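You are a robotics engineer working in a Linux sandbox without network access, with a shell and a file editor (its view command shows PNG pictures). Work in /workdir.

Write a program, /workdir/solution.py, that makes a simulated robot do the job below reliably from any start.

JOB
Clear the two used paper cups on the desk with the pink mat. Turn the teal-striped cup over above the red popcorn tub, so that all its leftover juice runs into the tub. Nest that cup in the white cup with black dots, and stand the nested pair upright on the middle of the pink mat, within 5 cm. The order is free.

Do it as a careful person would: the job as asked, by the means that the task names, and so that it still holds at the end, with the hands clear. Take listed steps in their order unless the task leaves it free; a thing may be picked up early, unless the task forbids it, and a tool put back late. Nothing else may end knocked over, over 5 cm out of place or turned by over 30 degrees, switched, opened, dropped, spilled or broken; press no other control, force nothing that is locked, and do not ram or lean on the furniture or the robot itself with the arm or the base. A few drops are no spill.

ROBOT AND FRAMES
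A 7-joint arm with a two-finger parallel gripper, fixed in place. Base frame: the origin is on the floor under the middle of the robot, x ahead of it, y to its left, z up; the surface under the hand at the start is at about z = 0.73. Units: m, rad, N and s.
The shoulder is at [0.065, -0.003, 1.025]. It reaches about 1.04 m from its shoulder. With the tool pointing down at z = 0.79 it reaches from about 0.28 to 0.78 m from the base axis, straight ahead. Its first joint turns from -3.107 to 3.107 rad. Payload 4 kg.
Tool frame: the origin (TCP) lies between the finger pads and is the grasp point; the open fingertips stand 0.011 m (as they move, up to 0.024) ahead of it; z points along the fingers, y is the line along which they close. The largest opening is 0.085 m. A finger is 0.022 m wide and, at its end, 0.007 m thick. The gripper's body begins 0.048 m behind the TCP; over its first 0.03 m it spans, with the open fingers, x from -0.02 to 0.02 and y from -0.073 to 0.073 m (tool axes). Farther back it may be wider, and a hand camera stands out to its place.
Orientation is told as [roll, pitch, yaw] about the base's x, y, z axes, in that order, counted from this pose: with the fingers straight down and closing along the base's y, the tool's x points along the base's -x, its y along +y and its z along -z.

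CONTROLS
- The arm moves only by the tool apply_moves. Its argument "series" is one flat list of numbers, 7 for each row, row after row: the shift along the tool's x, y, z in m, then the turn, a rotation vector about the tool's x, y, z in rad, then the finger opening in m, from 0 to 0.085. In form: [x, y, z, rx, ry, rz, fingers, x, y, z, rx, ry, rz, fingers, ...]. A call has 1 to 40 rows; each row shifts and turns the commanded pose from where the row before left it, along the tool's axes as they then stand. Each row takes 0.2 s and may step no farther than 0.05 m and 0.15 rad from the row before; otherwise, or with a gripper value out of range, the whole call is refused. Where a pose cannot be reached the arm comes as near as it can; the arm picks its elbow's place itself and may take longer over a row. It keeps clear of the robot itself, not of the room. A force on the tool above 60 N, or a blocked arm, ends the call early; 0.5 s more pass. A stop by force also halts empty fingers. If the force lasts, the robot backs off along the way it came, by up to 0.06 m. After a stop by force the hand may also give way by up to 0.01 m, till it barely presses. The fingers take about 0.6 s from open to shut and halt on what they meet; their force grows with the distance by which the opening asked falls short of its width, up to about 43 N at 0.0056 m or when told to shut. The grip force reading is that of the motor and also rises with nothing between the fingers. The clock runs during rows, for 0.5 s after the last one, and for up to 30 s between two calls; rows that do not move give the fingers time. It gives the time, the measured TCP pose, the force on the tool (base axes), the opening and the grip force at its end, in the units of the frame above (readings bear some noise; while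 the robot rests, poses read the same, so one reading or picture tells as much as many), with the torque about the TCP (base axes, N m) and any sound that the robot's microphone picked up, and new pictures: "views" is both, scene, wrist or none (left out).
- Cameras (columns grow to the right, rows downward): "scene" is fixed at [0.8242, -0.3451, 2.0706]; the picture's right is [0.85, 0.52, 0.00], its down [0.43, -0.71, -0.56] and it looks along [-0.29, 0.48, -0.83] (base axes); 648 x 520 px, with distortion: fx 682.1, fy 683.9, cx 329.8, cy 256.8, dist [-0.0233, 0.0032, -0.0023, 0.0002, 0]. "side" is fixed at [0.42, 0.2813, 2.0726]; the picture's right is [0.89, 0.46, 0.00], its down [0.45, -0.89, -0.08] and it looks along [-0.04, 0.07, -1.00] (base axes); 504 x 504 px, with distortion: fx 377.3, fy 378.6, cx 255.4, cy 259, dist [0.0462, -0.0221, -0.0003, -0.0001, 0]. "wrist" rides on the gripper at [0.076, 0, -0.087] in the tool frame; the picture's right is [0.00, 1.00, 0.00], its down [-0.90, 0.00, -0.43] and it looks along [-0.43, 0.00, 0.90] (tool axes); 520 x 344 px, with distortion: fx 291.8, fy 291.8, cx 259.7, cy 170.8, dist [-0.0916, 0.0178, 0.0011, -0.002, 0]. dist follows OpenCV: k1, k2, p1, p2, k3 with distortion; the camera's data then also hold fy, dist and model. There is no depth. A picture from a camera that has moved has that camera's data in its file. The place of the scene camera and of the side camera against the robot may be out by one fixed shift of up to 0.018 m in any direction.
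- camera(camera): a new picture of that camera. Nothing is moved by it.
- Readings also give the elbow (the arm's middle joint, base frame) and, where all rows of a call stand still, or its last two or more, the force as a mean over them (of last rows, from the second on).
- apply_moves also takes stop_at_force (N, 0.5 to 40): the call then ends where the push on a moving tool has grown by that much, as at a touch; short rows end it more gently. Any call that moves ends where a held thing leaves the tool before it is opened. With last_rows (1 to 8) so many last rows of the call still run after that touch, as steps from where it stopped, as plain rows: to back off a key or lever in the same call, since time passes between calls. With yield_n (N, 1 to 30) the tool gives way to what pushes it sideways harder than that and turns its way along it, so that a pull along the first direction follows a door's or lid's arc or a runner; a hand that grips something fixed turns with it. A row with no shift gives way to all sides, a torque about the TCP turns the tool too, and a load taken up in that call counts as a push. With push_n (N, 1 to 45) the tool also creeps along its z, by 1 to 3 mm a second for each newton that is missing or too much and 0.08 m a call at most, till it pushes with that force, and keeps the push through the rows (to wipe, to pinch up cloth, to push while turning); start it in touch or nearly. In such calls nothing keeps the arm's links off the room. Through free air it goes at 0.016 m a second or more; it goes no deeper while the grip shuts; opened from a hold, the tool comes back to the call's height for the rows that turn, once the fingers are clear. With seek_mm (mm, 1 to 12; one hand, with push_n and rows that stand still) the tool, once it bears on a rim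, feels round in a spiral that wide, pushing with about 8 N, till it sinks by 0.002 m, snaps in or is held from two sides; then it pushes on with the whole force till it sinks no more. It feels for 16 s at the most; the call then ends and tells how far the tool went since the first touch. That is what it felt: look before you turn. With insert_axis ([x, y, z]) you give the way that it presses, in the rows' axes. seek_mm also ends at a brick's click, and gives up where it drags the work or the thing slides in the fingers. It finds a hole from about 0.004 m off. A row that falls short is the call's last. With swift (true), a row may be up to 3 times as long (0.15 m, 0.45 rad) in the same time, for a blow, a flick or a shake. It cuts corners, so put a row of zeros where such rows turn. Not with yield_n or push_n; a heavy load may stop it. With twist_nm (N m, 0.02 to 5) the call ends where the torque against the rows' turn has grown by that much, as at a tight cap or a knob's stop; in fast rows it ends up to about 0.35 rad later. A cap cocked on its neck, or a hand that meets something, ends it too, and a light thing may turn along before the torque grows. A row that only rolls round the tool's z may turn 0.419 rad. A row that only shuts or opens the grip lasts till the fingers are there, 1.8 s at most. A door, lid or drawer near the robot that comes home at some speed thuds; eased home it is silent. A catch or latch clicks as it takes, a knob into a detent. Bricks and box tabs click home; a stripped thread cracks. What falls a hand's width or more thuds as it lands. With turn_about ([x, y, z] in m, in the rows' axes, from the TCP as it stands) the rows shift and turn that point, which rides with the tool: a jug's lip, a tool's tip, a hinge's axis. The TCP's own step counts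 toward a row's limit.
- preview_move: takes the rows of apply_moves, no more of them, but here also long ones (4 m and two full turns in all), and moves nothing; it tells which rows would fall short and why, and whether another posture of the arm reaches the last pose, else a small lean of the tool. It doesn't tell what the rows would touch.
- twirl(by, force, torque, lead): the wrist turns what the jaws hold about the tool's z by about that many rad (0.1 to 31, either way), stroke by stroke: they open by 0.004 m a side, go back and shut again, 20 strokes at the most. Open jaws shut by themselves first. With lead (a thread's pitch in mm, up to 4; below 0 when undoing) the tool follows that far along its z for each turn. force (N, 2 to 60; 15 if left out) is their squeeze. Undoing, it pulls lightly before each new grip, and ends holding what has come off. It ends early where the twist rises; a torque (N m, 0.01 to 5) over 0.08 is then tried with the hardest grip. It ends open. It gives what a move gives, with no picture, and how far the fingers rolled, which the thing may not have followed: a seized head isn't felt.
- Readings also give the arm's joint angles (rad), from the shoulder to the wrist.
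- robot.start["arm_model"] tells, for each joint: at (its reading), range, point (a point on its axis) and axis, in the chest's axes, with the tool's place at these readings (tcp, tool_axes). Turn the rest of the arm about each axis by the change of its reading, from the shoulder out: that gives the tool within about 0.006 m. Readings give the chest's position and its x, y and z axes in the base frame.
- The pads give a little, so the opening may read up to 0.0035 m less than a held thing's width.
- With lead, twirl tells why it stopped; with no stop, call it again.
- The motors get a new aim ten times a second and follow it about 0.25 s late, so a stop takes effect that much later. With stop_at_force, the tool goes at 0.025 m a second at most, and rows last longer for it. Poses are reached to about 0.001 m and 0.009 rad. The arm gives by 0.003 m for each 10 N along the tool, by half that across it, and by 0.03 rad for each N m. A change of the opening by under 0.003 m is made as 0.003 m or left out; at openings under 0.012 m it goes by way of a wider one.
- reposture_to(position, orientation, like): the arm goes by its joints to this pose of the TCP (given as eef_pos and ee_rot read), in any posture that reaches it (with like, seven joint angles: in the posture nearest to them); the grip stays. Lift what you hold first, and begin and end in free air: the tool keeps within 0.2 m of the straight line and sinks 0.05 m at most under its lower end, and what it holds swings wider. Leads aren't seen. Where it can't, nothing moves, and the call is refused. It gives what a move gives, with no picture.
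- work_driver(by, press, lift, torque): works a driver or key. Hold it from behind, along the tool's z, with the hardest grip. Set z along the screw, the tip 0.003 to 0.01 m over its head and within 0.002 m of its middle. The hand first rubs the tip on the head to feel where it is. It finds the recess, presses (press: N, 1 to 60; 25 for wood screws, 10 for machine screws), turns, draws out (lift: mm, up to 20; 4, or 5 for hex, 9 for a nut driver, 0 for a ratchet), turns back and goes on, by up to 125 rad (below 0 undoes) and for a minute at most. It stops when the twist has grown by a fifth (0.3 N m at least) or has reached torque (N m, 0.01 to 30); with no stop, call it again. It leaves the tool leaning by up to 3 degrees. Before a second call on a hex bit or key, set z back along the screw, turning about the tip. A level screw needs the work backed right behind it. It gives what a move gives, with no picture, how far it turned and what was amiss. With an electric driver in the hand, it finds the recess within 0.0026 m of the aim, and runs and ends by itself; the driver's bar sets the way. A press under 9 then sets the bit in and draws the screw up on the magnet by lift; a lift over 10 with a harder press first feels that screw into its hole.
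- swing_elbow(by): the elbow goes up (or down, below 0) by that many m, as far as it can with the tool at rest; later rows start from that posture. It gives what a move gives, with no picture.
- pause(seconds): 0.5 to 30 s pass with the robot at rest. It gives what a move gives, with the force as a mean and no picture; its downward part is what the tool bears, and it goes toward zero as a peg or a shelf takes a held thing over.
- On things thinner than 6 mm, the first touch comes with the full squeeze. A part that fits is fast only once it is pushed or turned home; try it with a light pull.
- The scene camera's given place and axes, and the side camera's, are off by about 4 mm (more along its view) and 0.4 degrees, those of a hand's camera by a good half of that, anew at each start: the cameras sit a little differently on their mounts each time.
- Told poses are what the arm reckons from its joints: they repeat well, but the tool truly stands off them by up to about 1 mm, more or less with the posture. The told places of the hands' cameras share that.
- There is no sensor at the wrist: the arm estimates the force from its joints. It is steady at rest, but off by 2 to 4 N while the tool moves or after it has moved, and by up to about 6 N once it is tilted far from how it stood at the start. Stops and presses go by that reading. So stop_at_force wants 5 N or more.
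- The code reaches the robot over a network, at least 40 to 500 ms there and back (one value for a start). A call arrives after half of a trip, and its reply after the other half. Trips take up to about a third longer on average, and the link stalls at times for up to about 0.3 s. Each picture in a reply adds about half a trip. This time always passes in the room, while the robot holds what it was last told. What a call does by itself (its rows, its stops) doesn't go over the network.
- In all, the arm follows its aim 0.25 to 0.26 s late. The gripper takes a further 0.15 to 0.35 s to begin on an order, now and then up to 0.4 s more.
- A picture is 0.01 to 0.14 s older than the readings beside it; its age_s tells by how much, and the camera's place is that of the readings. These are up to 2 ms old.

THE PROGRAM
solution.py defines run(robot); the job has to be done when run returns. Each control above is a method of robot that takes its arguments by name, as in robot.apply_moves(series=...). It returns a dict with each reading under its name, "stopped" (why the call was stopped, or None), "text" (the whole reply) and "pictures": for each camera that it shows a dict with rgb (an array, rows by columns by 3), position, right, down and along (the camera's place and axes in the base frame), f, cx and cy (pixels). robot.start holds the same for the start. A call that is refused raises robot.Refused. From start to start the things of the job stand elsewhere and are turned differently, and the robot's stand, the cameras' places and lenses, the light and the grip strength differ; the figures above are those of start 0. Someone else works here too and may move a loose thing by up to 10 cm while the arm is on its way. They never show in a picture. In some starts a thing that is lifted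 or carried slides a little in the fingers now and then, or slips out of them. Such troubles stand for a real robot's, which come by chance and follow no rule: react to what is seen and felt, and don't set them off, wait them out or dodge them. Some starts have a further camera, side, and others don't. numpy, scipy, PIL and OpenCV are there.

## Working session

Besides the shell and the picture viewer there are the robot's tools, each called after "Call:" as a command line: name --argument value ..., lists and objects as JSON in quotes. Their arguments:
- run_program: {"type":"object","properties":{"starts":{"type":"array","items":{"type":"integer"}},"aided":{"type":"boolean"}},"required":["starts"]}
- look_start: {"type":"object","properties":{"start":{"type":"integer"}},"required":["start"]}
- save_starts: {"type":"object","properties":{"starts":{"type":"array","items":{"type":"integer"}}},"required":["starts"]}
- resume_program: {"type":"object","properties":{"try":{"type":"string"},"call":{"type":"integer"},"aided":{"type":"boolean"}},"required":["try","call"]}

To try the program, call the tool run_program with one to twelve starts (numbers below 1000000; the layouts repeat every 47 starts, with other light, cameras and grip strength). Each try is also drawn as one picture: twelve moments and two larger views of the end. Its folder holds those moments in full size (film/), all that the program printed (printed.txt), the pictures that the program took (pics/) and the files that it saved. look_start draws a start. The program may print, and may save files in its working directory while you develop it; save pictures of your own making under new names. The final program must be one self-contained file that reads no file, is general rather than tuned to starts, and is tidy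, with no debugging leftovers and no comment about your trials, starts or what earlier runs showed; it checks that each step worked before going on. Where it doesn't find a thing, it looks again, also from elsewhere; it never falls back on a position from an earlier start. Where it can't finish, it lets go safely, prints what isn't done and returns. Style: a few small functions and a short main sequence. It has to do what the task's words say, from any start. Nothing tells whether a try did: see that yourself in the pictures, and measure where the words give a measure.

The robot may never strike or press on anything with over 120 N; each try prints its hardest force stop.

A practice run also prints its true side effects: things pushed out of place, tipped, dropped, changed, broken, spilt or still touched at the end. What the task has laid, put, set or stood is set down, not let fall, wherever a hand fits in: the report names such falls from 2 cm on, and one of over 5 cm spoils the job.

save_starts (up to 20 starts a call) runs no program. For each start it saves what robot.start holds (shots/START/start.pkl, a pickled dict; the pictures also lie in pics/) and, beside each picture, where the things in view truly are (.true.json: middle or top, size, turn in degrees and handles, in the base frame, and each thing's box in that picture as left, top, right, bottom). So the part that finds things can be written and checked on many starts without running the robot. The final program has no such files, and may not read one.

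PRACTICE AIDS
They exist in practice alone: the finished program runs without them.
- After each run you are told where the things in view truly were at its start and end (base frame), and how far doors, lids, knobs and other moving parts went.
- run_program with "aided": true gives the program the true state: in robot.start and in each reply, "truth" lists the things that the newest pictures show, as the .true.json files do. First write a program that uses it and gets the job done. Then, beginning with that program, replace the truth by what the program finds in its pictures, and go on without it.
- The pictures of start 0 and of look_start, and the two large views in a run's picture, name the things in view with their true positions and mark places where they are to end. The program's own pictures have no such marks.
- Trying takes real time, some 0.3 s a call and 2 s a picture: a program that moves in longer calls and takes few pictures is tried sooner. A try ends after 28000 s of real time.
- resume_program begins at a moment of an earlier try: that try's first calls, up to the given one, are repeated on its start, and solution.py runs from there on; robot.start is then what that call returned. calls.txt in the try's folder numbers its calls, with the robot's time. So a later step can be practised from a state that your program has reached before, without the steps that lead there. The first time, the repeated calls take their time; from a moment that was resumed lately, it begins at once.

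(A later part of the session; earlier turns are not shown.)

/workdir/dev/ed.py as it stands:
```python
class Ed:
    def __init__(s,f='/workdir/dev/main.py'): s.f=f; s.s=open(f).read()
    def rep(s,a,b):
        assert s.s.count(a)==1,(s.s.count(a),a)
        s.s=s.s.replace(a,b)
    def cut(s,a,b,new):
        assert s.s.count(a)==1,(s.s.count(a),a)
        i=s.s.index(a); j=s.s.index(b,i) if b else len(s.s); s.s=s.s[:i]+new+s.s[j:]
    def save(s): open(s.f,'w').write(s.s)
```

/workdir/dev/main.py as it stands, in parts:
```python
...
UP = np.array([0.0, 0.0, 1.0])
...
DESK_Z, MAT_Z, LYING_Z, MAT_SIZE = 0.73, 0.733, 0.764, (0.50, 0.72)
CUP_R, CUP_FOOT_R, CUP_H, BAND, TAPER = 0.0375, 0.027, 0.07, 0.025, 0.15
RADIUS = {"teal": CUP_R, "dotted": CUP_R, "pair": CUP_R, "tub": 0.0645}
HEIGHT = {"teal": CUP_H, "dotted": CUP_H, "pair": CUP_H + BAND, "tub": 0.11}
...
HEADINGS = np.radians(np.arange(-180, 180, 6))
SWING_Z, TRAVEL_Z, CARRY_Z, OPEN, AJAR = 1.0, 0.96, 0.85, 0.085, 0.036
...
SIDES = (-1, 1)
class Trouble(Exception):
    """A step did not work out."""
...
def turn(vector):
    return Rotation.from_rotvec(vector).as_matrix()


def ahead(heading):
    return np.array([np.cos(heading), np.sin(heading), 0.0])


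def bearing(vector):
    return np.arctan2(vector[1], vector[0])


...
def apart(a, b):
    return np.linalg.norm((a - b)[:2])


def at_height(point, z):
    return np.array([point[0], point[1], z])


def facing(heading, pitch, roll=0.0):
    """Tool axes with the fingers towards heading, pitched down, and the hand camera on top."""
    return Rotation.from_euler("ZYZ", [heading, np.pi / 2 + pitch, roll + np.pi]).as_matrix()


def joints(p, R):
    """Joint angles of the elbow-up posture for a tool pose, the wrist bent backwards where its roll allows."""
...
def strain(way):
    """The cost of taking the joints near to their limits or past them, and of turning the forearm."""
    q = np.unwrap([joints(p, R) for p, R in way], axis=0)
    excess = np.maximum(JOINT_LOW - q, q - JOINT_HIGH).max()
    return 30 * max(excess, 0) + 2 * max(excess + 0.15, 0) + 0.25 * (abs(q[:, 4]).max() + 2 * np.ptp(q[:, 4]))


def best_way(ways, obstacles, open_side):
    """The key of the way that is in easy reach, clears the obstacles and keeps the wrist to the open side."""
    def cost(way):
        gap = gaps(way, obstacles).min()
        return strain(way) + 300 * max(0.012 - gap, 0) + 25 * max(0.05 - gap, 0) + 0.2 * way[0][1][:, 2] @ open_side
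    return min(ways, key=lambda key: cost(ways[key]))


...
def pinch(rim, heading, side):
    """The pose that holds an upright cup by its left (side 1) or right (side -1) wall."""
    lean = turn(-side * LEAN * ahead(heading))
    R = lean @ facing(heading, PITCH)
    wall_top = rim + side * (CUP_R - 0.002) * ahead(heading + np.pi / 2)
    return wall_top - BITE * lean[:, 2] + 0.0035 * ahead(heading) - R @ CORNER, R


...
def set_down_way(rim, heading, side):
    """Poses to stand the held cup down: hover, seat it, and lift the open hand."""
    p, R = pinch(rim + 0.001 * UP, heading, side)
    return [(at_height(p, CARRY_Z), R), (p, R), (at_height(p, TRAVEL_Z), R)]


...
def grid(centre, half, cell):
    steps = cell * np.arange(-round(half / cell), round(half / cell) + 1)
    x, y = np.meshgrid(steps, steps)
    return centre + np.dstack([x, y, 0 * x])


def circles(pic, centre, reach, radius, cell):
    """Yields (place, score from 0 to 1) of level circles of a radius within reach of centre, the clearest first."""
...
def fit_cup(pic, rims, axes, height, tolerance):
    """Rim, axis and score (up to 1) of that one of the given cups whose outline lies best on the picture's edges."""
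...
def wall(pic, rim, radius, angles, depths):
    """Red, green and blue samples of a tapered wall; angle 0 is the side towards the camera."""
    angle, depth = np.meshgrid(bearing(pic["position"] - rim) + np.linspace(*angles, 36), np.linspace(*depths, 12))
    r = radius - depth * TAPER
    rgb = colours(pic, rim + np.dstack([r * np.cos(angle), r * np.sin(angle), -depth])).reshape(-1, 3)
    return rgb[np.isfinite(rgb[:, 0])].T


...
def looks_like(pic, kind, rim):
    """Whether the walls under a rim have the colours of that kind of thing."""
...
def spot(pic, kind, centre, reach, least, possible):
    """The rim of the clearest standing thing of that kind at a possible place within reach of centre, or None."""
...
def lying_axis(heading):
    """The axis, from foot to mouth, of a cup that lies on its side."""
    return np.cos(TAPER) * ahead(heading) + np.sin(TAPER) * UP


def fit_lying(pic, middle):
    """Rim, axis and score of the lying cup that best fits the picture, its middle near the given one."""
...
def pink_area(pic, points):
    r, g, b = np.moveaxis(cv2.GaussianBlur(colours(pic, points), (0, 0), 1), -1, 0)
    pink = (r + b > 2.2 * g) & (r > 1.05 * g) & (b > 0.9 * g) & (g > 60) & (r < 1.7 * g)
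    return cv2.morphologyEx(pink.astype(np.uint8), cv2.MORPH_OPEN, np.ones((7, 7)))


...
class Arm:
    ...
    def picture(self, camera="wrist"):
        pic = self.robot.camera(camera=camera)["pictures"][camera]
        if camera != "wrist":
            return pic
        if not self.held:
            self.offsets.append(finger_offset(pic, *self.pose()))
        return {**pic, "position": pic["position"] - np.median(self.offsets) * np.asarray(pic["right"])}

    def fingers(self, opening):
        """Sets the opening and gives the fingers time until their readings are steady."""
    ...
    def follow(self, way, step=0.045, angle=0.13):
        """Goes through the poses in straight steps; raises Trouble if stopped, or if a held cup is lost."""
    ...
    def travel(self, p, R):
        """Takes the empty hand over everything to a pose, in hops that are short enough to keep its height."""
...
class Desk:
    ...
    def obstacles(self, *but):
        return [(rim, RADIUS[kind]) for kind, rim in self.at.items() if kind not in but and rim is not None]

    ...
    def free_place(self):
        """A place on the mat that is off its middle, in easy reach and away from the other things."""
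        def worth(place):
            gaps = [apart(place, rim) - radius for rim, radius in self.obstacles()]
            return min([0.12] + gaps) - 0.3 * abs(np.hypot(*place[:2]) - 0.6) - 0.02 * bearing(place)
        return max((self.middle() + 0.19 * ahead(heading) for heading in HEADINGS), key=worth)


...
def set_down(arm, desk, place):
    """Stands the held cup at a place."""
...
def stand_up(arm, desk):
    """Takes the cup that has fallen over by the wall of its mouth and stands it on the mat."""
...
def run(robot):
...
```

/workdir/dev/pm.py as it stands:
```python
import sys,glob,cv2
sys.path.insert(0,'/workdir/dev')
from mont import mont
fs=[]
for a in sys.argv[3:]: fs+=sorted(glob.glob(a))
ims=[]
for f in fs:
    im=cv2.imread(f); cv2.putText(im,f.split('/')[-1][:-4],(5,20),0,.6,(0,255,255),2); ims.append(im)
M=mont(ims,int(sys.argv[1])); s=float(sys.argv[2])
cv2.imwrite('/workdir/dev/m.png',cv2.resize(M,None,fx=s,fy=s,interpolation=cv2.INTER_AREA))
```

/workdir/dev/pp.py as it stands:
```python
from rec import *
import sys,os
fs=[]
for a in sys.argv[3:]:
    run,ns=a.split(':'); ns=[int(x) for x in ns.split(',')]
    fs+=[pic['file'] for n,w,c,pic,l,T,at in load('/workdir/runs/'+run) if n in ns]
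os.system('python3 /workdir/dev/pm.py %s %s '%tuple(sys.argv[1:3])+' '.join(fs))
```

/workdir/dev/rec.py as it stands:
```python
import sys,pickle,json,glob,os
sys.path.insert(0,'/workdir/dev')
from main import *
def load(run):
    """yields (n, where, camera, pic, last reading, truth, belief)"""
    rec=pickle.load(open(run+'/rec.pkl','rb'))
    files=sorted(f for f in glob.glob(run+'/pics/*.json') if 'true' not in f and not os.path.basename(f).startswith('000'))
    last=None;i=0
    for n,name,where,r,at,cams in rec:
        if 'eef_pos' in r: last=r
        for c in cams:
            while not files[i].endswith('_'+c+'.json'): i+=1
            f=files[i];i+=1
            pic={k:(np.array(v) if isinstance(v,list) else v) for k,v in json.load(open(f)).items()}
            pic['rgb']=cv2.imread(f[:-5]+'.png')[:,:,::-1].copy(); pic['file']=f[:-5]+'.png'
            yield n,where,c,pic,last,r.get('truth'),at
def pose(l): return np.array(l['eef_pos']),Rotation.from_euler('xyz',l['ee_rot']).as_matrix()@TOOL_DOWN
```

```bash
cd /workdir; sed -n 1,62p runs/025_start3/trace.txt | sed 's/ el\[.*//; s/p\[[^]]*\]\/0//' | cut -c1-250; echo; sed -n 1,52p runs/026_start10/trace.txt | sed 's/ el\[.*//; s/p\[[^]]*\]\/0//' | cut -c1-250
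```

```text
1 get_ready/survey/mat_corners/views/picture scene T:t[0.473, -0.132, 0.765]/0  t[0.682, -0.133, 0.763]/82
2 get_ready/survey/search/views/picture scene
3 get_ready/survey/search/views/picture scene
4 get_ready/survey/search/views/picture scene
5 get_ready/take_posture/swing 0 t47.5 [0.687, -0.133, 1.1] w36.0 f0.0 Fz-1 |q[-0.2, 0.3, 0.0, 1.9, 0.2, -0.1, -0.2]
6 centre_dotted/approach/travel/swing 0 t53.1 [0.738, -0.151, 1.036] w36.0 f0.1 Fz-0 |q[-0.5, 0.6, 0.0, 1.5, 1.8, -0.7, -1.4]
7 centre_dotted/approach/travel/swing 0 t56.4 [0.62, -0.282, 0.96] w36.0 f0.0 Fz0 |q[-0.8, 1.0, 0.1, 0.9, 2.3, -1.6, -1.3]
8 centre_dotted/approach/travel/follow/send 1 t57.9 [0.62, -0.282, 0.96] w85.1 f0.0 Fz1 |q[-0.8, 1.0, 0.1, 0.9, 2.3, -1.6, -1.2]
9 centre_dotted/approach/look/picture wrist
10 centre_dotted/approach/look/picture scene
11 centre_dotted/approach/search/views/picture scene
12 centre_dotted/approach/travel/swing 0 t61.0 [0.621, -0.282, 0.96] w85.1 f0.1 Fz-1 |q[-0.8, 1.0, 0.1, 0.9, 2.3, -1.6, -1.2]
13 centre_dotted/approach/travel/follow/send 1 t62.1 [0.62, -0.282, 0.96] w85.1 f0.0 Fz-1 |q[-0.8, 1.0, 0.1, 0.9, 2.3, -1.6, -1.3]
14 centre_dotted/approach/look/picture wrist
15 centre_dotted/approach/look/picture scene
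16 centre_dotted/pick/grasp/follow/send 5 t64.8 [0.667, -0.216, 0.845] w36.5 f0.0 Fz1 |q[-0.7, 1.1, 0.0, 1.0, 2.2, -1.3, -1.1]
17 centre_dotted/pick/grasp/picture wrist
18 make_safe/rise/follow/send 3 t66.3 [0.666, -0.216, 0.96] w36.5 f0.0 Fz-2 |q[-0.7, 1.0, 0.1, 1.0, 2.2, -1.5, -1.3]
19 centre_dotted/approach/travel/swing 0 t68.4 [0.615, -0.288, 0.961] w36.5 f0.1 Fz-0 |q[-0.8, 1.0, 0.1, 0.9, 2.3, -1.6, -1.2]
20 centre_dotted/approach/travel/follow/send 1 t69.9 [0.612, -0.289, 0.96] w36.5 f0.1 Fz-1 |q[-0.8, 1.0, 0.1, 0.9, 2.3, -1.6, -1.2]
21 centre_dotted/approach/look/picture wrist
22 centre_dotted/approach/look/picture scene
23 centre_dotted/pick/grasp/follow/send 5 t72.8 [0.67, -0.216, 0.845] w36.5 f0.0 Fz0 |q[-0.7, 1.1, 0.0, 1.0, 2.2, -1.3, -1.1]
24 centre_dotted/pick/grasp/picture wrist
25 make_safe/rise/follow/send 3 t74.2 [0.669, -0.216, 0.96] w36.5 f0.0 Fz-1 |q[-0.7, 1.0, 0.1, 1.0, 2.2, -1.5, -1.3]
26 centre_dotted/approach/travel/swing 0 t75.5 [0.617, -0.289, 0.96] w36.5 f0.1 Fz0 |q[-0.8, 1.0, 0.1, 0.9, 2.3, -1.6, -1.3]
27 centre_dotted/approach/travel/follow/send 1 t76.3 [0.617, -0.289, 0.96] w36.5 f0.1 Fz0 |q[-0.8, 1.0, 0.1, 0.9, 2.3, -1.6, -1.3]
28 centre_dotted/approach/look/picture wrist
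29 centre_dotted/approach/look/picture scene
30 centre_dotted/approach/search/views/picture scene
31 stand_up/travel/swing 0 t87.5 [0.667, -0.134, 0.988] w36.5 f0.0 Fz1 |q[-0.3, 0.5, 0.0, 1.6, 2.6, -0.6, -2.2]
32 stand_up/travel/swing 0 t100.3 [0.662, -0.13, 0.989] w36.5 f0.0 Fz-1 |q[-0.4, 0.5, -0.0, 1.6, -0.5, 0.6, 0.9]
33 stand_up/travel/swing 0 t103.5 [0.581, -0.082, 1.0] w36.5 f0.0 Fz-2 |q[-0.1, 0.3, 0.0, 1.8, -0.0, 0.6, 0.1]
34 stand_up/travel/follow/send 1 t104.3 [0.581, -0.082, 1.0] w36.5 f0.0 Fz-2 |q[-0.1, 0.3, 0.0, 1.8, -0.0, 0.6, 0.1]
35 stand_up/picture wrist
36 stand_up/swing 0 t116.0 [0.694, -0.065, 1.0] w36.5 f0.1 Fz-1 |q[0.2, 0.8, 0.0, 1.1, -2.5, -1.3, -2.3]
37 stand_up/follow/send 5 t117.5 [0.694, -0.064, 0.852] w36.8 f0.2 Fz0 |q[0.2, 0.9, 0.0, 1.3, -2.4, -1.0, -2.5]
38 stand_up/picture wrist
39 stand_up/follow/send 6 t120.0 [0.715, -0.097, 0.791] w36.5 f0.0 Fz0 |q[0.2, 1.0, 0.1, 1.3, -2.4, -0.8, -2.6]
40 stand_up/fingers 4 t121.9 [0.715, -0.097, 0.792] w6.1 f21.8 Fz-0 T:t[0.473, -0.132, 0.765]/0  t[0.682, -0.135, 0.763]/80 |q[0.2, 1.0, 0.1, 1.3, -2.4, -0.8, -2.6]
41 stand_up/fingers 1 t122.7 [0.715, -0.097, 0.792] w6.1 f21.0 Fz-0 |q[0.2, 1.0, 0.1, 1.3, -2.4, -0.8, -2.6]
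42 stand_up/follow/send 7 t124.3 [0.715, -0.096, 0.942] w0.0 f18.9 Fz-1 H[152, 19, -32]/0 STOP stopped in row 6: the held thing left the tool; the commande |q[0.1, 0.8, 0.0, 1.2, -2.5, -1.1, -2.4]
43 stand_up/follow/send/call wrist H[152, 19, -32]/0
44 stand_up/follow/send/check_grip/fingers 4 t125.8 [0.715, -0.097, 0.942] w0.0 f18.3 Fz-0 H[152, 19, -31]/0 |q[0.1, 0.8, 0.0, 1.2, -2.4, -1.1, -2.4]
45 stand_up/follow/send/check_grip/fingers 1 t126.6 [0.715, -0.097, 0.942] w0.0 f19.2 Fz-0 H[152, 19, -31]/0 |q[0.1, 0.8, 0.0, 1.2, -2.4, -1.1, -2.4]
46 make_safe/let_go/fingers 4 t128.3 [0.715, -0.097, 0.942] w36.0 f0.0 Fz-0 T:t[0.473, -0.132, 0.765]/0  t[0.727, -0.145, 0.765]/0 |q[0.1, 0.8, 0.0, 1.2, -2.4, -1.1, -2.4]
47 make_safe/let_go/fingers 1 t129.1 [0.715, -0.097, 0.942] w36.0 f0.1 Fz-0 |q[0.1, 0.8, 0.0, 1.2, -2.4, -1.1, -2.4]
48 make_safe/let_go/follow/send 3 t130.5 [0.716, -0.097, 0.982] w36.0 f0.0 Fz-2 |q[0.1, 0.8, -0.0, 1.1, -2.5, -1.2, -2.3]
49 survey/search/views/picture scene
50 centre_dotted/approach/travel/swing 0 t134.4 [0.677, -0.156, 0.975] w36.0 f0.1 Fz-3 |q[0.0, 0.6, 0.0, 1.6, -2.3, -0.7, -3.1]
51 centre_dotted/approach/travel/swing 0 t152.8 [0.674, -0.159, 0.974] w36.0 f0.1 Fz-2 |q[-0.1, 0.6, -0.2, 1.6, -2.1, -0.7, 3.1]
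52 centre_dotted/approach/travel/swing 0 t159.6 [0.598, -0.152, 0.964] w36.0 f0.0 Fz-1 |q[-0.2, 0.3, 0.0, 2.1, -0.8, -0.2, 1.0]
53 centre_dotted/approach/travel/swing 0 t163.5 [0.559, -0.125, 0.96] w36.0 f0.0 Fz-1 |q[-0.3, 0.3, -0.0, 2.3, 0.0, -0.3, -0.1]
54 centre_dotted/approach/travel/follow/send 1 t164.3 [0.559, -0.124, 0.96] w36.0 f0.1 Fz-1 |q[-0.3, 0.3, -0.0, 2.3, -0.0, -0.3, -0.1]
55 centre_dotted/approach/look/picture wrist
56 centre_dotted/approach/look/picture scene
57 centre_dotted/pick/grasp/follow/send 5 t167.1 [0.646, -0.158, 0.845] w36.0 f0.0 Fz-0 |q[-0.3, 0.7, 0.0, 2.1, 0.1, -0.6, -0.1]
58 centre_dotted/pick/grasp/picture wrist
59 centre_dotted/pick/grasp/follow/send 5 t169.0 [0.704, -0.176, 0.807] w36.0 f0.0 Fz-1 |q[-0.3, 0.9, 0.0, 1.9, 0.1, -0.5, -0.2]
60 centre_dotted/pick/grasp/fingers 4 t171.0 [0.704, -0.177, 0.807] w6.7 f22.8 Fz-0 T:t[0.473, -0.132, 0.765]/0  t[0.723, -0.145, 0.766]/2 |q[-0.3, 0.9, -0.0, 1.9, 0.1, -0.5, -0.2]
61 centre_dotted/pick/grasp/fingers 1 t171.7 [0.704, -0.177, 0.807] w6.7 f22.4 Fz0 |q[-0.3, 0.9, -0.0, 1.9, 0.1, -0.5, -0.2]
62 centre_dotted/pick/follow/send 2 t172.7 [0.703, -0.177, 0.821] w6.7 f22.0 Fz-2 H[0, 0, 0]/2 |q[-0.3, 0.8, -0.0, 1.9, 0.1, -0.5, -0.2]

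1 get_ready/survey/mat_corners/views/picture scene T:t[0.45, 0.259, 0.765]/0  t[0.31, 0.831, 0.766]/82
2 get_ready/survey/search/views/picture scene T:t[0.45, 0.259, 0.765]/0  t[0.311, 0.838, 0.765]/82
3 get_ready/survey/search/views/picture scene T:t[0.45, 0.259, 0.765]/0  t[0.311, 0.836, 0.765]/82
4 get_ready/survey/search/views/picture scene T:t[0.45, 0.259, 0.765]/0  t[0.311, 0.837, 0.765]/82
5 get_ready/survey/search/views/rise/follow/send 1 t40.2 [0.402, 0.615, 0.96] w85.1 f0.0 Fz-0 |q[0.9, 0.6, -0.1, 1.8, 0.6, -0.5, -0.4]
6 get_ready/survey/search/views/swing 0 t45.3 [0.478, 0.147, 1.12] w85.1 f0.1 Fz1 |q[0.4, -0.0, 0.0, 1.8, 0.0, 0.9, -0.1]
7 get_ready/survey/search/views/picture wrist
8 get_ready/survey/search/views/swing 0 t51.5 [0.631, 0.195, 1.119] w85.1 f0.2 Fz2 |q[0.4, 0.2, 0.0, 1.8, 0.1, 0.3, -0.1]
9 get_ready/survey/search/views/picture wrist
10 get_ready/survey/search/views/swing 0 t59.6 [0.33, 0.376, 1.12] w85.1 f0.1 Fz1 |q[0.8, 0.0, -0.2, 1.7, 0.1, 0.9, -0.2]
11 get_ready/survey/search/views/picture wrist
12 get_ready/survey/search/views/swing 0 t66.9 [0.436, 0.496, 1.12] w85.1 f0.0 Fz1 |q[0.9, 0.2, -0.0, 1.7, 0.3, 0.3, -0.3]
13 get_ready/survey/search/views/picture wrist
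14 stand_up/travel/swing 0 t74.6 [0.246, 0.745, 1.0] w85.1 f0.0 Fz-0 |q[1.3, 0.8, -0.0, 0.8, 0.1, 1.0, -0.1]
15 stand_up/travel/follow/send 1 t76.3 [0.247, 0.746, 1.0] w36.5 f0.1 Fz-1 |q[1.3, 0.9, -0.0, 0.8, 0.1, 1.0, -0.1]
16 stand_up/picture wrist
17 stand_up/swing 0 t88.0 [0.231, 0.785, 1.0] w36.5 f0.1 Fz1 |q[1.6, 0.9, 0.0, 1.3, -1.4, -0.8, 2.5]
18 stand_up/follow/send 6 t90.0 [0.231, 0.785, 0.826] w36.5 f0.0 Fz1 |q[1.7, 1.2, 0.0, 1.3, -1.2, -0.9, 2.1]
19 stand_up/picture wrist
20 stand_up/follow/send 9 t93.4 [0.266, 0.799, 0.812] w36.5 f0.1 Fz0 T:t[0.45, 0.259, 0.765]/0  t[0.315, 0.839, 0.765]/82 STOP stopped in row 9: the arm was blocked (hand on something out |q[1.3, 1.5, 0.1, 1.4, 0.0, -1.4, 1.0]
21 make_safe/rise/follow/send 4 t95.2 [0.267, 0.798, 0.959] w36.5 f0.1 Fz-0 T:t[0.45, 0.259, 0.765]/0  t[0.315, 0.838, 0.765]/83 |q[1.3, 1.1, 0.1, 1.6, 0.0, -1.3, 1.0]
22 survey/search/views/picture scene
23 stand_up/travel/swing 0 t104.7 [0.273, 0.824, 0.982] w36.5 f0.0 Fz0 |q[1.3, 0.8, 0.0, 1.3, -0.7, -0.0, 1.2]
24 stand_up/travel/swing 0 t109.7 [0.244, 0.758, 1.0] w36.5 f0.1 Fz1 |q[1.3, 0.9, 0.0, 0.7, 0.0, 1.1, -0.1]
25 stand_up/travel/follow/send 1 t110.7 [0.246, 0.759, 1.0] w36.5 f0.0 Fz1 |q[1.3, 0.9, 0.0, 0.7, 0.0, 1.1, -0.1]
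26 stand_up/picture wrist
27 stand_up/swing 0 t121.0 [0.237, 0.782, 1.0] w36.5 f0.1 Fz1 |q[1.6, 0.9, 0.0, 1.4, -1.2, -0.8, 2.3]
28 stand_up/follow/send 6 t123.0 [0.236, 0.782, 0.823] w36.5 f0.0 Fz1 |q[1.6, 1.2, 0.0, 1.4, -1.0, -0.9, 2.0]
29 stand_up/picture wrist
30 stand_up/follow/send 7 t126.1 [0.282, 0.844, 0.806] w36.5 f0.2 Fz1 |q[1.6, 1.3, 0.0, 0.9, -1.3, -0.8, 2.4]
31 stand_up/fingers 4 t128.3 [0.282, 0.844, 0.806] w8.0 f43.8 Fz1 T:t[0.45, 0.259, 0.765]/0  t[0.315, 0.839, 0.766]/82 |q[1.6, 1.3, 0.0, 0.9, -1.3, -0.8, 2.4]
32 stand_up/fingers 1 t129.3 [0.282, 0.844, 0.806] w8.0 f43.6 Fz1 |q[1.6, 1.3, 0.0, 0.9, -1.3, -0.8, 2.4]
33 stand_up/follow/send 7 t131.5 [0.283, 0.845, 0.998] w8.0 f44.1 Fz1 H[1, -2, 2]/82 |q[1.5, 1.0, -0.1, 1.0, -1.5, -0.8, 2.8]
34 stand_up/follow/send/call wrist H[0, -5, 2]/82
35 stand_up/make_safe/follow/send 14 t135.9 [0.283, 0.845, 1.0] w8.0 f43.9 Fz0 H[0, -2, 1]/2 |q[1.4, 1.1, -0.4, 0.7, -2.0, -0.9, 1.9]
36 stand_up/make_safe/set_down/carry/follow/send 18 t139.3 [0.362, 0.648, 0.849] w0.0 f35.4 Fz-0 H[43, 50, -40]/0 STOP stopped in row 12: the held thing left the tool; the command |q[1.1, 0.8, -0.2, 1.7, -0.9, -0.4, 0.6]
37 stand_up/make_safe/set_down/carry/follow/send/call wrist H[43, 50, -40]/0
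38 stand_up/make_safe/set_down/carry/follow/send/check_grip/fingers 4 t141.4 [0.361, 0.648, 0.849] w0.0 f35.2 Fz0 H[43, 49, -40]/0 |q[1.1, 0.8, -0.2, 1.7, -0.9, -0.4, 0.6]
39 stand_up/make_safe/set_down/carry/follow/send/check_grip/fingers 1 t142.3 [0.361, 0.648, 0.849] w0.0 f34.9 Fz-0 H[43, 49, -40]/0 |q[1.1, 0.8, -0.2, 1.7, -0.9, -0.4, 0.6]
40 make_safe/let_go/fingers 4 t144.5 [0.361, 0.648, 0.849] w35.9 f0.2 Fz-0 T:t[0.45, 0.259, 0.765]/0  t[0.331, 0.743, 0.768]/0 |q[1.1, 0.8, -0.2, 1.7, -0.9, -0.4, 0.6]
41 make_safe/let_go/fingers 1 t145.6 [0.361, 0.648, 0.849] w35.9 f0.0 Fz-0 |q[1.1, 0.8, -0.2, 1.7, -0.9, -0.4, 0.6]
42 make_safe/let_go/follow/send 3 t147.0 [0.361, 0.649, 0.889] w35.9 f0.0 Fz1 |q[1.2, 0.8, -0.1, 1.7, -1.0, -0.3, 0.7]
43 make_safe/rise/follow/send 2 t148.5 [0.361, 0.648, 0.961] w35.9 f0.0 Fz1 |q[1.3, 0.6, 0.1, 1.7, -1.7, -0.2, 1.3]
44 survey/search/views/picture scene
45 get_ready/take_posture/swing 0 t152.6 [0.277, 0.643, 1.1] w35.9 f0.1 Fz-0 |q[1.3, 0.4, 0.0, 1.8, -1.0, -0.1, 0.9]
46 centre_dotted/approach/travel/swing 0 t157.0 [0.256, 0.607, 0.96] w35.9 f0.0 Fz1 |q[1.2, 0.5, -0.0, 2.0, 0.2, -0.2, -0.0]
47 centre_dotted/approach/travel/follow/send 1 t158.0 [0.256, 0.607, 0.96] w35.9 f0.1 Fz1 |q[1.2, 0.5, -0.0, 2.0, 0.2, -0.2, -0.0]
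48 centre_dotted/approach/look/picture wrist
49 centre_dotted/approach/look/picture scene
50 centre_dotted/pick/grasp/follow/send 5 t161.4 [0.28, 0.683, 0.848] w35.9 f0.0 Fz0 |q[1.3, 0.8, 0.0, 1.7, 0.2, -0.3, -0.0]
51 centre_dotted/pick/grasp/picture wrist
52 centre_dotted/pick/grasp/follow/send 5 t163.8 [0.293, 0.744, 0.808] w35.9 f0.2 Fz1 |q[1.3, 1.0, 0.0, 1.5, 0.1, -0.2, -0.0]
```

```bash
cd /workdir/dev; python3 pp.py 4 0.75 025_start3:9,14,17,35,38 026_start10:16,19,29; cp m.png m1.png; cat > t25.py <<'E'
from rec import *
import sys
from multiprocessing import Pool
def one(run):
    out=[]; seen=set()
    for n,w,c,pic,l,T,at in load(run):
        if not T: continue
        ly=[t for t in T if t['name']=='treat cup' and 70<t['tilt']<95 and t['centre'][2]<.77]
        if not ly: continue
        m=np.array(ly[0]['centre']); key=(c,tuple(np.round(pic['position'],2)),tuple(np.round(m,2)))
        if key in seen or len(seen)>14: continue
        seen.add(key); best=[]
        for i,(rim,s) in zip(range(4),circles(pic,at_height(m,.8),.08,CUP_R,.003)):
            rims=grid(rim,.02,.002).reshape(-1,3); r,_,ol=fit_cup(pic,rims,UP+0*rims,CUP_H,.002)
            best.append(((s+ol)/2,s,ol,''.join(k[0] for k in ('teal','dotted') if looks_like(pic,k,r))))
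        if best: out.append((c,)+max(best)+(run[8:],n))
    return out
if __name__=='__main__':
    with Pool(2) as p: R=sum(p.map(one,sys.argv[1:]),[])
    for k in ('wrist','scene','side'):
        for x in sorted((r for r in R if r[0]==k),reverse=True)[:12]: print('%s %.2f c%.2f o%.2f %s %s %d'%x)
E
OMP_NUM_THREADS=1 OPENBLAS_NUM_THREADS=1 timeout 570 python3 t25.py ../runs/025_start3 ../runs/026_start10 ../runs/020_start3 ../runs/014_start{5,9,10,13}
```

```text
wrist 0.63 c0.58 o0.68  014_start5 86
wrist 0.63 c0.64 o0.62 d 014_start5 90
wrist 0.62 c0.64 o0.61  025_start3 35
wrist 0.62 c0.59 o0.64 d 020_start3 52
wrist 0.62 c0.64 o0.60  020_start3 54
wrist 0.61 c0.63 o0.60  014_start9 78
wrist 0.58 c0.64 o0.52  014_start13 84
wrist 0.58 c0.58 o0.59  026_start10 16
wrist 0.56 c0.55 o0.57 d 014_start10 22
wrist 0.55 c0.56 o0.55 d 014_start10 24
wrist 0.53 c0.48 o0.59 d 020_start3 40
wrist 0.53 c0.56 o0.50  026_start10 26
scene 0.64 c0.64 o0.63 t 014_start13 81
scene 0.56 c0.53 o0.59 d 020_start3 27
scene 0.55 c0.53 o0.58 d 025_start3 1
scene 0.50 c0.50 o0.51 d 026_start10 22
scene 0.46 c0.51 o0.42 d 014_start5 79
scene 0.46 c0.41 o0.50 t 014_start9 71
scene 0.40 c0.42 o0.38  026_start10 1
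scene 0.39 c0.41 o0.38  026_start10 2
scene 0.32 c0.35 o0.30  014_start10 30
side 0.68 c0.66 o0.69 d 014_start13 82
side 0.62 c0.60 o0.64  014_start10 31
side 0.60 c0.60 o0.60 t 014_start5 80
side 0.34 c0.35 o0.34  014_start9 72
```

View /workdir/dev/m1.png

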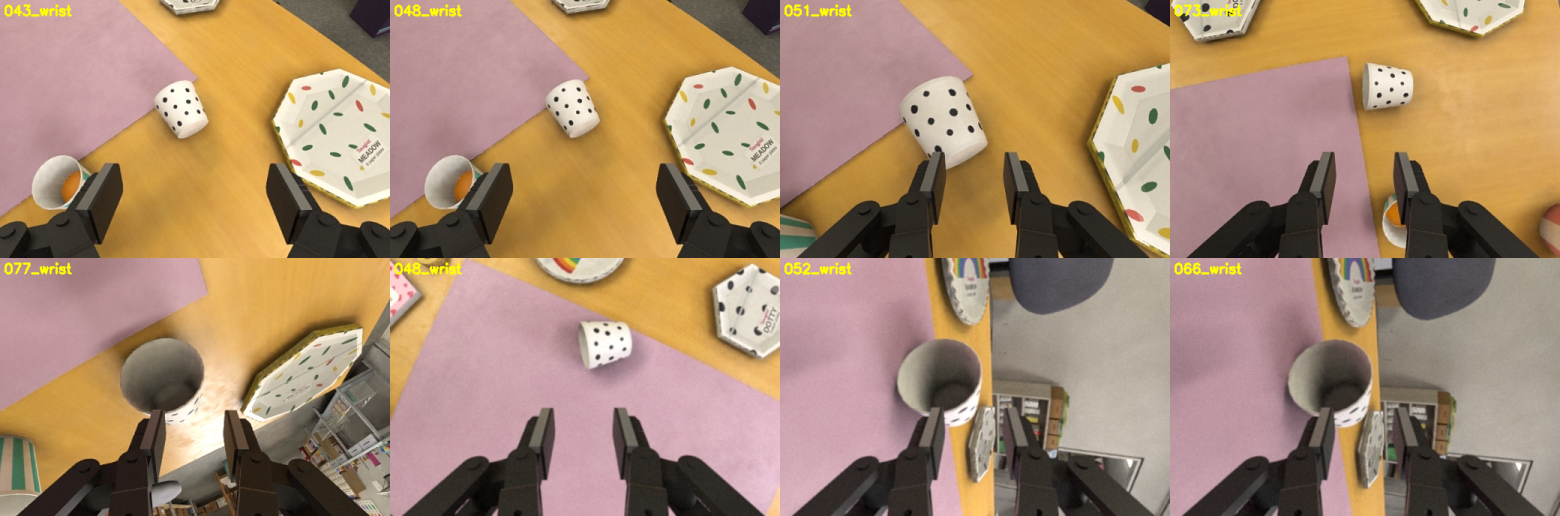

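```bash
cd /workdir/dev; cat > t26.py <<'E'
from rec import *
import sys
from multiprocessing import Pool
def feats(pic,k,c,reach):
    best=None
    for i,(rim,s) in zip(range(3),circles(pic,c,reach,CUP_R,.003)):
        rims=grid(rim,.02,.002).reshape(-1,3); r,_,ol=fit_cup(pic,rims,UP+0*rims,HEIGHT[k],.002)
        if best is None or s+ol>best[0]+best[1]: best=(s,ol,r)
    if best is None or best[0]+best[1]<.9: return
    s,ol,r=best
    ly=fit_lying(pic,at_height(r,LYING_Z))[2]
    ins=wall(pic,r,CUP_R,(np.pi-1,np.pi+1),(.004,.025)); sh=ins.sum(0)
    if ins.shape[1]<100: return
    return s,ol,ly,np.percentile(sh,2)/np.median(sh),''.join(q[0] for q in ('teal','dotted','pair') if looks_like(pic,q,r))
def one(run):
    out=[]; seen=set(); offs=[]
    for n,w,c,pic,l,T,at in load(run):
        if not T: continue
        ly=[t for t in T if t['name']=='treat cup' and 70<t['tilt']<95 and t['centre'][2]<.77]
        if ly:
            m=np.array(ly[0]['centre']); key=(c,tuple(np.round(pic['position'],2)),tuple(np.round(m,2)))
            if key in seen or len(seen)>14: continue
            seen.add(key); f=feats(pic,'teal',at_height(m,.8),.08)
            if f: out.append(('L',c)+f+(run[8:],n))
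        elif 'look' in w and run[8:11]=='024':
            p,R=pose(l); k=min((k for k in at if at[k] is not None),key=lambda k:apart(at[k],p+.15*ahead(bearing(R[:,2]))))
            if k=='tub': continue
            f=feats(pic,k,at[k],.05)
            if f: out.append(('S',c)+f+(run[8:]+' '+k,n))
    return out
if __name__=='__main__':
    with Pool(2) as p: R=sum(p.map(one,sys.argv[1:],1),[])
    pickle.dump(R,open('t26.pkl','wb'))
    for x in sorted((r for r in R if r[0]=='L'),key=lambda r:r[4]-r[3]): print('%s %s c%.2f o%.2f ly%.2f in%.2f %s %s %d'%x)
    S=[r for r in R if r[0]=='S']; print(len(S))
    for x in sorted(S,key=lambda r:r[3]-r[4])[:16]: print('%s %s c%.2f o%.2f ly%.2f in%.2f %s %s %d'%x)
    print()
    for x in sorted(S,key=lambda r:r[5])[:8]: print('%s %s c%.2f o%.2f ly%.2f in%.2f %s %s %d'%x)
E
OMP_NUM_THREADS=1 OPENBLAS_NUM_THREADS=1 timeout 570 python3 t26.py ../runs/025_start3 ../runs/026_start10 ../runs/020_start3 ../runs/014_start{5,9,10,13} ../runs/024_*
```

```text
L side c0.66 o0.69 ly0.59 in0.77 d 014_start13 82
L wrist c0.60 o0.40 ly0.38 in0.36 d 026_start10 29
L wrist c0.56 o0.44 ly0.42 in0.36 d 026_start10 19
L wrist c0.64 o0.60 ly0.70 in0.88  020_start3 54
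L scene c0.64 o0.63 ly0.74 in0.72 tp 014_start13 81
L side c0.60 o0.64 ly0.82 in0.69  014_start10 31
L wrist c0.63 o0.60 ly0.81 in0.90  014_start9 78
L wrist c0.64 o0.62 ly0.83 in0.72 d 014_start5 90
L wrist c0.50 o0.49 ly0.71 in0.86 tp 014_start5 82
L side c0.60 o0.60 ly0.82 in0.75 tp 014_start5 80
L scene c0.53 o0.59 ly0.80 in0.30 d 020_start3 27
L scene c0.53 o0.58 ly0.81 in0.31 d 025_start3 1
L scene c0.41 o0.50 ly0.73 in0.58 tp 014_start9 71
L wrist c0.58 o0.68 ly0.91 in0.69  014_start5 86
L wrist c0.46 o0.54 ly0.80 in0.20 d 025_start3 9
L wrist c0.58 o0.59 ly0.84 in0.34  026_start10 16
L scene c0.50 o0.51 ly0.78 in0.32 d 026_start10 22
L wrist c0.46 o0.53 ly0.80 in0.20 d 025_start3 21
L wrist c0.59 o0.64 ly0.92 in0.33 d 020_start3 52
L wrist c0.55 o0.57 ly0.87 in0.33 d 014_start10 22
L wrist c0.64 o0.61 ly0.91 in0.32  025_start3 35
L wrist c0.48 o0.59 ly0.89 in0.42 d 020_start3 40
L wrist c0.56 o0.55 ly0.87 in0.36 d 014_start10 24
L wrist c0.52 o0.51 ly0.84 in0.45 d 026_start10 13
L wrist c0.46 o0.53 ly0.87 in0.72  014_start13 88
L wrist c0.64 o0.52 ly0.87 in0.80  014_start13 84
L wrist c0.56 o0.50 ly0.85 in0.43  026_start10 26
L wrist c0.46 o0.48 ly0.84 in0.68 d 014_start13 92
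L scene c0.51 o0.42 ly0.84 in0.77 d 014_start5 79
161
S scene c0.51 o0.48 ly0.48 in0.91 tp 024_start18 pair 71
S scene c0.53 o0.38 ly0.39 in0.86 d 024_start4 dotted 10
S scene c0.53 o0.49 ly0.48 in0.92 tp 024_start18 pair 67
S wrist c0.57 o0.64 ly0.58 in0.76 tp 024_start18 pair 66
S scene c0.71 o0.58 ly0.53 in0.86 tp 024_start14 pair 100
S scene c0.67 o0.55 ly0.48 in0.84 tp 024_start16 pair 118
S scene c0.67 o0.57 ly0.51 in0.66 tp 024_start2 pair 69
S scene c0.72 o0.59 ly0.52 in0.81 d 024_start16 dotted 81
S scene c0.57 o0.48 ly0.42 in0.87 tp 024_start12 pair 105
S wrist c0.67 o0.63 ly0.56 in0.69 tp 024_start16 pair 121
S wrist c0.53 o0.57 ly0.50 in0.78 tp 024_start18 pair 70
S scene c0.66 o0.59 ly0.51 in0.84 tp 024_start6 pair 71
S scene c0.60 o0.52 ly0.44 in0.87 tp 024_start17 pair 92
S scene c0.67 o0.55 ly0.47 in0.84 tp 024_start16 pair 122
S scene c0.59 o0.52 ly0.44 in0.87 tp 024_start17 pair 88
S scene c0.55 o0.61 ly0.52 in0.90 d 024_start18 dotted 9

S wrist c0.89 o0.94 ly0.62 in0.57 t 024_start16 teal 59
S wrist c0.91 o0.93 ly0.59 in0.58 t 024_start2 teal 35
S wrist c0.82 o0.92 ly0.58 in0.59 t 024_start4 teal 35
S wrist c0.76 o0.76 ly0.54 in0.60 d 024_start16 dotted 80
S wrist c0.80 o0.92 ly0.58 in0.61 t 024_start14 teal 38
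S wrist c0.76 o0.77 ly0.54 in0.62 d 024_start16 dotted 107
S wrist c0.69 o0.81 ly0.49 in0.62 d 024_start14 dotted 58
S wrist c0.77 o0.78 ly0.56 in0.63 d 024_start7 dotted 51
```

```bash
cd /workdir/dev; python3 - <<'E'
from ed import Ed
e=Ed()
e.rep('SWING_Z, TRAVEL_Z, CARRY_Z, OPEN, AJAR = 1.0, 0.96,','TRAVEL_Z, CARRY_Z, OPEN, AJAR = 0.96,')
e.cut('def lying_way(','def set_down_way(','''def lying_axis(lie):
    """The axis, from foot to mouth, of a cup that lies on its side with its mouth towards lie."""
    return np.cos(TAPER) * ahead(lie) + np.sin(TAPER) * UP


def lying_way(middle, lie, heading, side):
    """Poses to take a lying cup in the same pinch as a standing one: come over it, close in, enter, pinch, lift."""
    tip = turn((np.pi / 2 - TAPER) * ahead(lie + np.pi / 2))
    p, R = pinch(CUP_H / 2 * UP, heading, side)
    near, entry, seat = (middle + tip @ (p + out * UP - back * ahead(heading))
                         for out, back in ((0.04, 0.06), (0.022, 0.01), (0, 0)))
    return [(place, tip @ R) for place in (at_height(near, TRAVEL_Z), near, entry, seat, at_height(seat, TRAVEL_Z))]


''')
e.cut('def spot(pic','def pink_area(','''def spot(pic, kind, centre, reach, least, possible):
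    """The rim of the clearest standing thing of that kind at a possible place within reach of centre, or None."""
    for rim, score in circles(pic, centre, reach, RADIUS[kind], 0.003):
        if score < least - 0.12:
            return None
        if kind != "tub" and possible(rim):
            rims = grid(rim, 0.02, 0.002).reshape(-1, 3)
            rim, _, outline = fit_cup(pic, rims, UP + 0 * rims, HEIGHT[kind], 0.002)
            score = (score + outline) / 2
        if score > least and possible(rim) and looks_like(pic, kind, rim):
            if kind == "tub" or fit_lying(pic, rim)[2] < outline + 0.05:
                return next(circles(pic, rim, 0.005, RADIUS[kind], 0.0007), (rim,))[0]


def spot_lying(pic, centre, reach, possible):
    """Middle and lie of a cup on its side at a possible place within reach of centre, or None."""
    middles = (middle for middle, _ in circles(pic, at_height(centre, LYING_Z), reach, 0.036, 0.003))
    fits = [fit_lying(pic, middle) for middle in islice(filter(possible, middles), 8)]
    middle, lie, score = max(fits, key=lambda fit: fit[2], default=(None, None, 0))
    print('lying', middle, lie, score)
    return (middle, lie) if score > 0.66 else None


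''')
e.rep('''def wall(pic''','''def fit_lying(pic, middle, lie=0.0, ranges=((0.024, 3.0), (0.006, 0.2))):
    """Middle, lie and score of the lying cup that fits the picture best, within ever narrower ranges of both."""
    for reach, spread in ranges:
        middles = grid(at_height(middle, LYING_Z), reach, reach / 6).reshape(-1, 3)
        axes = np.repeat([lying_axis(lie + angle) for angle in np.linspace(-spread, spread, 23)], len(middles), axis=0)
        rim, axis, score = fit_cup(pic, np.tile(middles, (23, 1)) + CUP_H / 2 * axes, axes, CUP_H, 0.0017)
        middle, lie = rim - CUP_H / 2 * axis, bearing(axis)
    return middle, lie, score


def wall(pic''')
e.cut('def stand_up(','# ---------------------------------------------------------------- the job','''def stand_up(arm, desk):
    """Takes the cup that has fallen over by the wall of its mouth and stands it on the mat."""
    (kind, place), desk.fallen, arm.opening = desk.fallen, None, AJAR
    azimuth = bearing(place)
    arm.travel(at_height(place - 0.1 * ahead(azimuth), TRAVEL_Z), facing(azimuth, 1.0))
    lying = spot_lying(arm.picture(), place, 0.13, partial(desk.vacant, kind))
    if not lying:
        raise Trouble("the fallen cup is not where it seemed to be")
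    desk.spilt |= kind == "teal" and not desk.poured
    ways = {(heading, side): lying_way(*lying, heading, side) for heading in HEADINGS for side in SIDES}
    heading, side = best_way(ways, desk.obstacles() + [(at_height(place, DESK_Z), 1.0)], 8 * UP)
    over, near, *_ = ways[heading, side]
    print('way', np.degrees(heading), side, np.round(joints(*near), 2), strain(ways[heading, side]))
    if strain(ways[heading, side]) > 8:
        raise Trouble("the mouth of the fallen cup is out of reach")
    arm.travel(*over)
    arm.follow([near], step=0.03)
    middle, lie, score = fit_lying(arm.picture(), *lying, ranges=[(0.008, 0.1)])
    print('near', middle, lie, score)
    if score < 0.55:
        raise Trouble("the fallen cup has rolled on")
    _, _, entry, seat, lifted = lying_way(middle, lie, heading, side)
    arm.follow([entry, seat], step=0.015)
    arm.fingers(0.0)
    arm.held, arm.side = kind, side
    arm.follow([lifted], step=0.03)
    arm.travel(*pinch(at_height(0.62 * ahead(azimuth), TRAVEL_Z), azimuth, side))
    set_down(arm, desk, desk.free_place())
    desk.at[kind] = None


''')
e.rep('''        self.bias, self.open_side, self.poured, self.fallen = np.zeros(3), np.zeros(3), False, None''','''        self.bias, self.open_side = np.zeros(3), np.zeros(3)
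        self.poured, self.spilt, self.fallen = False, False, None''')
e.rep('tries=6','tries=12')
e.rep('''    print("Not done: " + "; ".join(step.__doc__ for step in steps) if steps else "Done.")''','''    undone = [step.__doc__ for step in steps] + ["keep the juice off the desk"] * desk.spilt
    print("Not done: " + "; ".join(undone) if undone else "Done.")''')
e.rep('''"""Takes the empty hand over everything to a pose''','''"""Takes the hand over everything to a pose''')
e.save()
E
cd ..; cat dev/main.py dev/wrap.py > solution.py; python3 -c "import solution"
```

```text
(no output)
```

Call:
resume_program --try "runs/020_start3" --call 26 --aided true

```text
start 3: the program ran to its end; ended at 433 s after 217 calls; force stops 0; side effects: none; picture: runs/027_start3/film.png
truly, at the start (base frame, m): treat cup middle [0.473, -0.132, 0.765], turned 79.0 degrees; popcorn tub middle [0.382, -0.438, 0.785], turned 13.0 degrees; treat cup middle [0.65, -0.306, 0.765], turned -167.0 degrees; pink desk mat middle [0.495, 0.279, 0.731], turned -179.0 degrees
truly, at the end (base frame, m): treat cup middle [0.486, 0.281, 0.794], turned -59.0 degrees; popcorn tub middle [0.382, -0.438, 0.785], turned 13.0 degrees; treat cup middle [0.486, 0.281, 0.768], turned -131.0 degrees; pink desk mat middle [0.495, 0.279, 0.731], turned -178.0 degrees; plate pack middle [0.9, 0.15, 0.74], turned 0.0 degrees
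lying [ 0.676 -0.13   0.764] 1.436363636363636 0.8101164576957912
get_ready: the dotted cup has fallen over
lying [ 0.678 -0.132  0.764] 1.436363636363636 0.9282247198110235
way 96.00000000000001 1 [0.14 1.11 0.   0.79 0.49 1.55 1.4 ] 0.3354880398363519
near [ 0.67933333 -0.12933333  0.764     ] 1.3727272727272724 0.6126889676240052
get_ready: the cup slipped out of the fingers
near [0. 0.] 0.72
near [0. 3.] 0.74
bite 4.0
posture [ 0.1 -0.   0.1 -0.  -0.1 -0.   0. ]
tub 61 0 201
nest_teal: the cup slipped out of the fingers
near [0. 0.] 0.64
bite 6.7
nest_teal: the cup met something on its way down
near [0. 3.] 0.63
bite 6.7
nest_teal: the cup met something on its way down
near [0. 3.] 0.69
bite 6.7
nest_teal: the cup met something on its way down
nest_teal: the cup slipped out of the fingers
near [0. 3.] 0.69
bite 4.8
Done.
```

Call:
resume_program --try "runs/014_start5" --call 71 --aided true

```text
start 5: the program ran to its end; ended at 318 s after 78 calls; force stops 0; side effects: none; picture: runs/028_start5/film.png
truly, at the start (base frame, m): treat cup middle [0.632, 0.354, 0.765], turned -88.0 degrees; popcorn tub middle [0.583, 0.089, 0.785], turned -120.0 degrees; treat cup middle [0.471, 0.373, 0.765], turned -87.0 degrees; pink desk mat middle [0.145, 0.654, 0.731], turned 47.0 degrees
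truly, at the end (base frame, m): treat cup middle [0.148, 0.662, 0.795], turned -135.0 degrees; popcorn tub middle [0.583, 0.089, 0.785], turned -120.0 degrees; treat cup middle [0.148, 0.662, 0.768], turned -67.0 degrees; pink desk mat middle [0.145, 0.654, 0.731], turned 47.0 degrees
lying [0.403 0.34  0.764] -2.2545454545454544 0.8439655550701795
get_ready: the teal cup has fallen over
lying [0.413 0.339 0.764] -2.2545454545454544 0.9314904747153019
way -174.0 -1 [ 0.13  0.66  0.    2.21  1.75 -0.85  1.6 ] 0.8465414000151912
near [0.409 0.335 0.764] -2.190909090909091 0.7775304195149951
get_ready: the cup slipped out of the fingers
near [0. 0.] 0.61
bite 7.2
posture [ 0.1  0.   0.1  0.  -0.1 -0.1  0. ]
tub 51 0 102
bite 7.2
Not done: keep the juice off the desk
```

Call:
resume_program --try "runs/014_start9" --call 64 --aided true

```text
start 9: the program ran to its end; ended at 296 s after 81 calls; force stops 0; side effects: none; picture: runs/029_start9/film.png
truly, at the start (base frame, m): treat cup middle [0.502, 0.273, 0.765], turned -61.0 degrees; popcorn tub middle [0.562, 0.077, 0.785], turned -48.0 degrees; treat cup middle [0.754, 0.229, 0.765], turned -132.0 degrees; pink desk mat middle [0.18, 0.619, 0.731], turned 47.0 degrees
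truly, at the end (base frame, m): treat cup middle [0.163, 0.618, 0.794], turned 70.0 degrees; popcorn tub middle [0.562, 0.077, 0.785], turned -48.0 degrees; treat cup middle [0.163, 0.618, 0.768], turned -108.0 degrees; pink desk mat middle [0.18, 0.619, 0.731], turned 47.0 degrees; plate pack middle [0.566, 0.778, 0.74], turned 45.0 degrees
lying [0.328 0.368 0.764] -1.1818181818181819 0.7309191738079878
get_ready: the teal cup has fallen over
lying [0.32  0.382 0.764] -1.1818181818181819 0.8811744693347798
way -59.99999999999999 1 [ 0.45  0.58  0.    2.    2.22 -0.7   2.41] 0.8417294569642808
near [0.32133333 0.38066667 0.764     ] -1.190909090909091 0.6293967460755959
get_ready: the cup slipped out of the fingers
near [0. 3.] 0.64
bite 6.2
posture [ 0.1  0.   0.2  0.  -0.1 -0.1  0.1]
tub 58 0 106
bite 4.7
Not done: keep the juice off the desk
```

Call:
resume_program --try "runs/014_start13" --call 74 --aided true

```text
start 13: the program ran to its end; ended at 303 s after 79 calls; force stops 0; side effects: none; picture: runs/030_start13/film.png
truly, at the start (base frame, m): treat cup middle [0.53, 0.423, 0.765], turned -29.0 degrees; popcorn tub middle [0.517, 0.158, 0.785], turned 113.0 degrees; treat cup middle [0.697, 0.312, 0.765], turned 114.0 degrees; pink desk mat middle [0.18, 0.689, 0.731], turned 47.0 degrees
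truly, at the end (base frame, m): treat cup middle [0.168, 0.702, 0.794], turned 175.0 degrees; popcorn tub middle [0.517, 0.158, 0.785], turned 113.0 degrees; treat cup middle [0.168, 0.702, 0.768], turned 105.0 degrees; pink desk mat middle [0.18, 0.689, 0.731], turned 47.0 degrees
lying [0.463 0.387 0.764] -2.8181818181818183 0.7429552790178399
get_ready: the teal cup has fallen over
lying [0.453 0.406 0.764] -2.8545454545454545 0.8606595410832917
way 168.0 -1 [ 0.89  0.52  0.    2.27 -0.14 -0.31  2.38] 0.5007687029756365
near [0.45033333 0.406      0.764     ] -2.8181818181818183 0.773853475533126
near [0. 3.] 0.68
bite 5.7
posture [ 0.1  0.   0.2 -0.  -0.1 -0.1  0.1]
tub 49 0 92
bite 5.1
Not done: keep the juice off the desk
```

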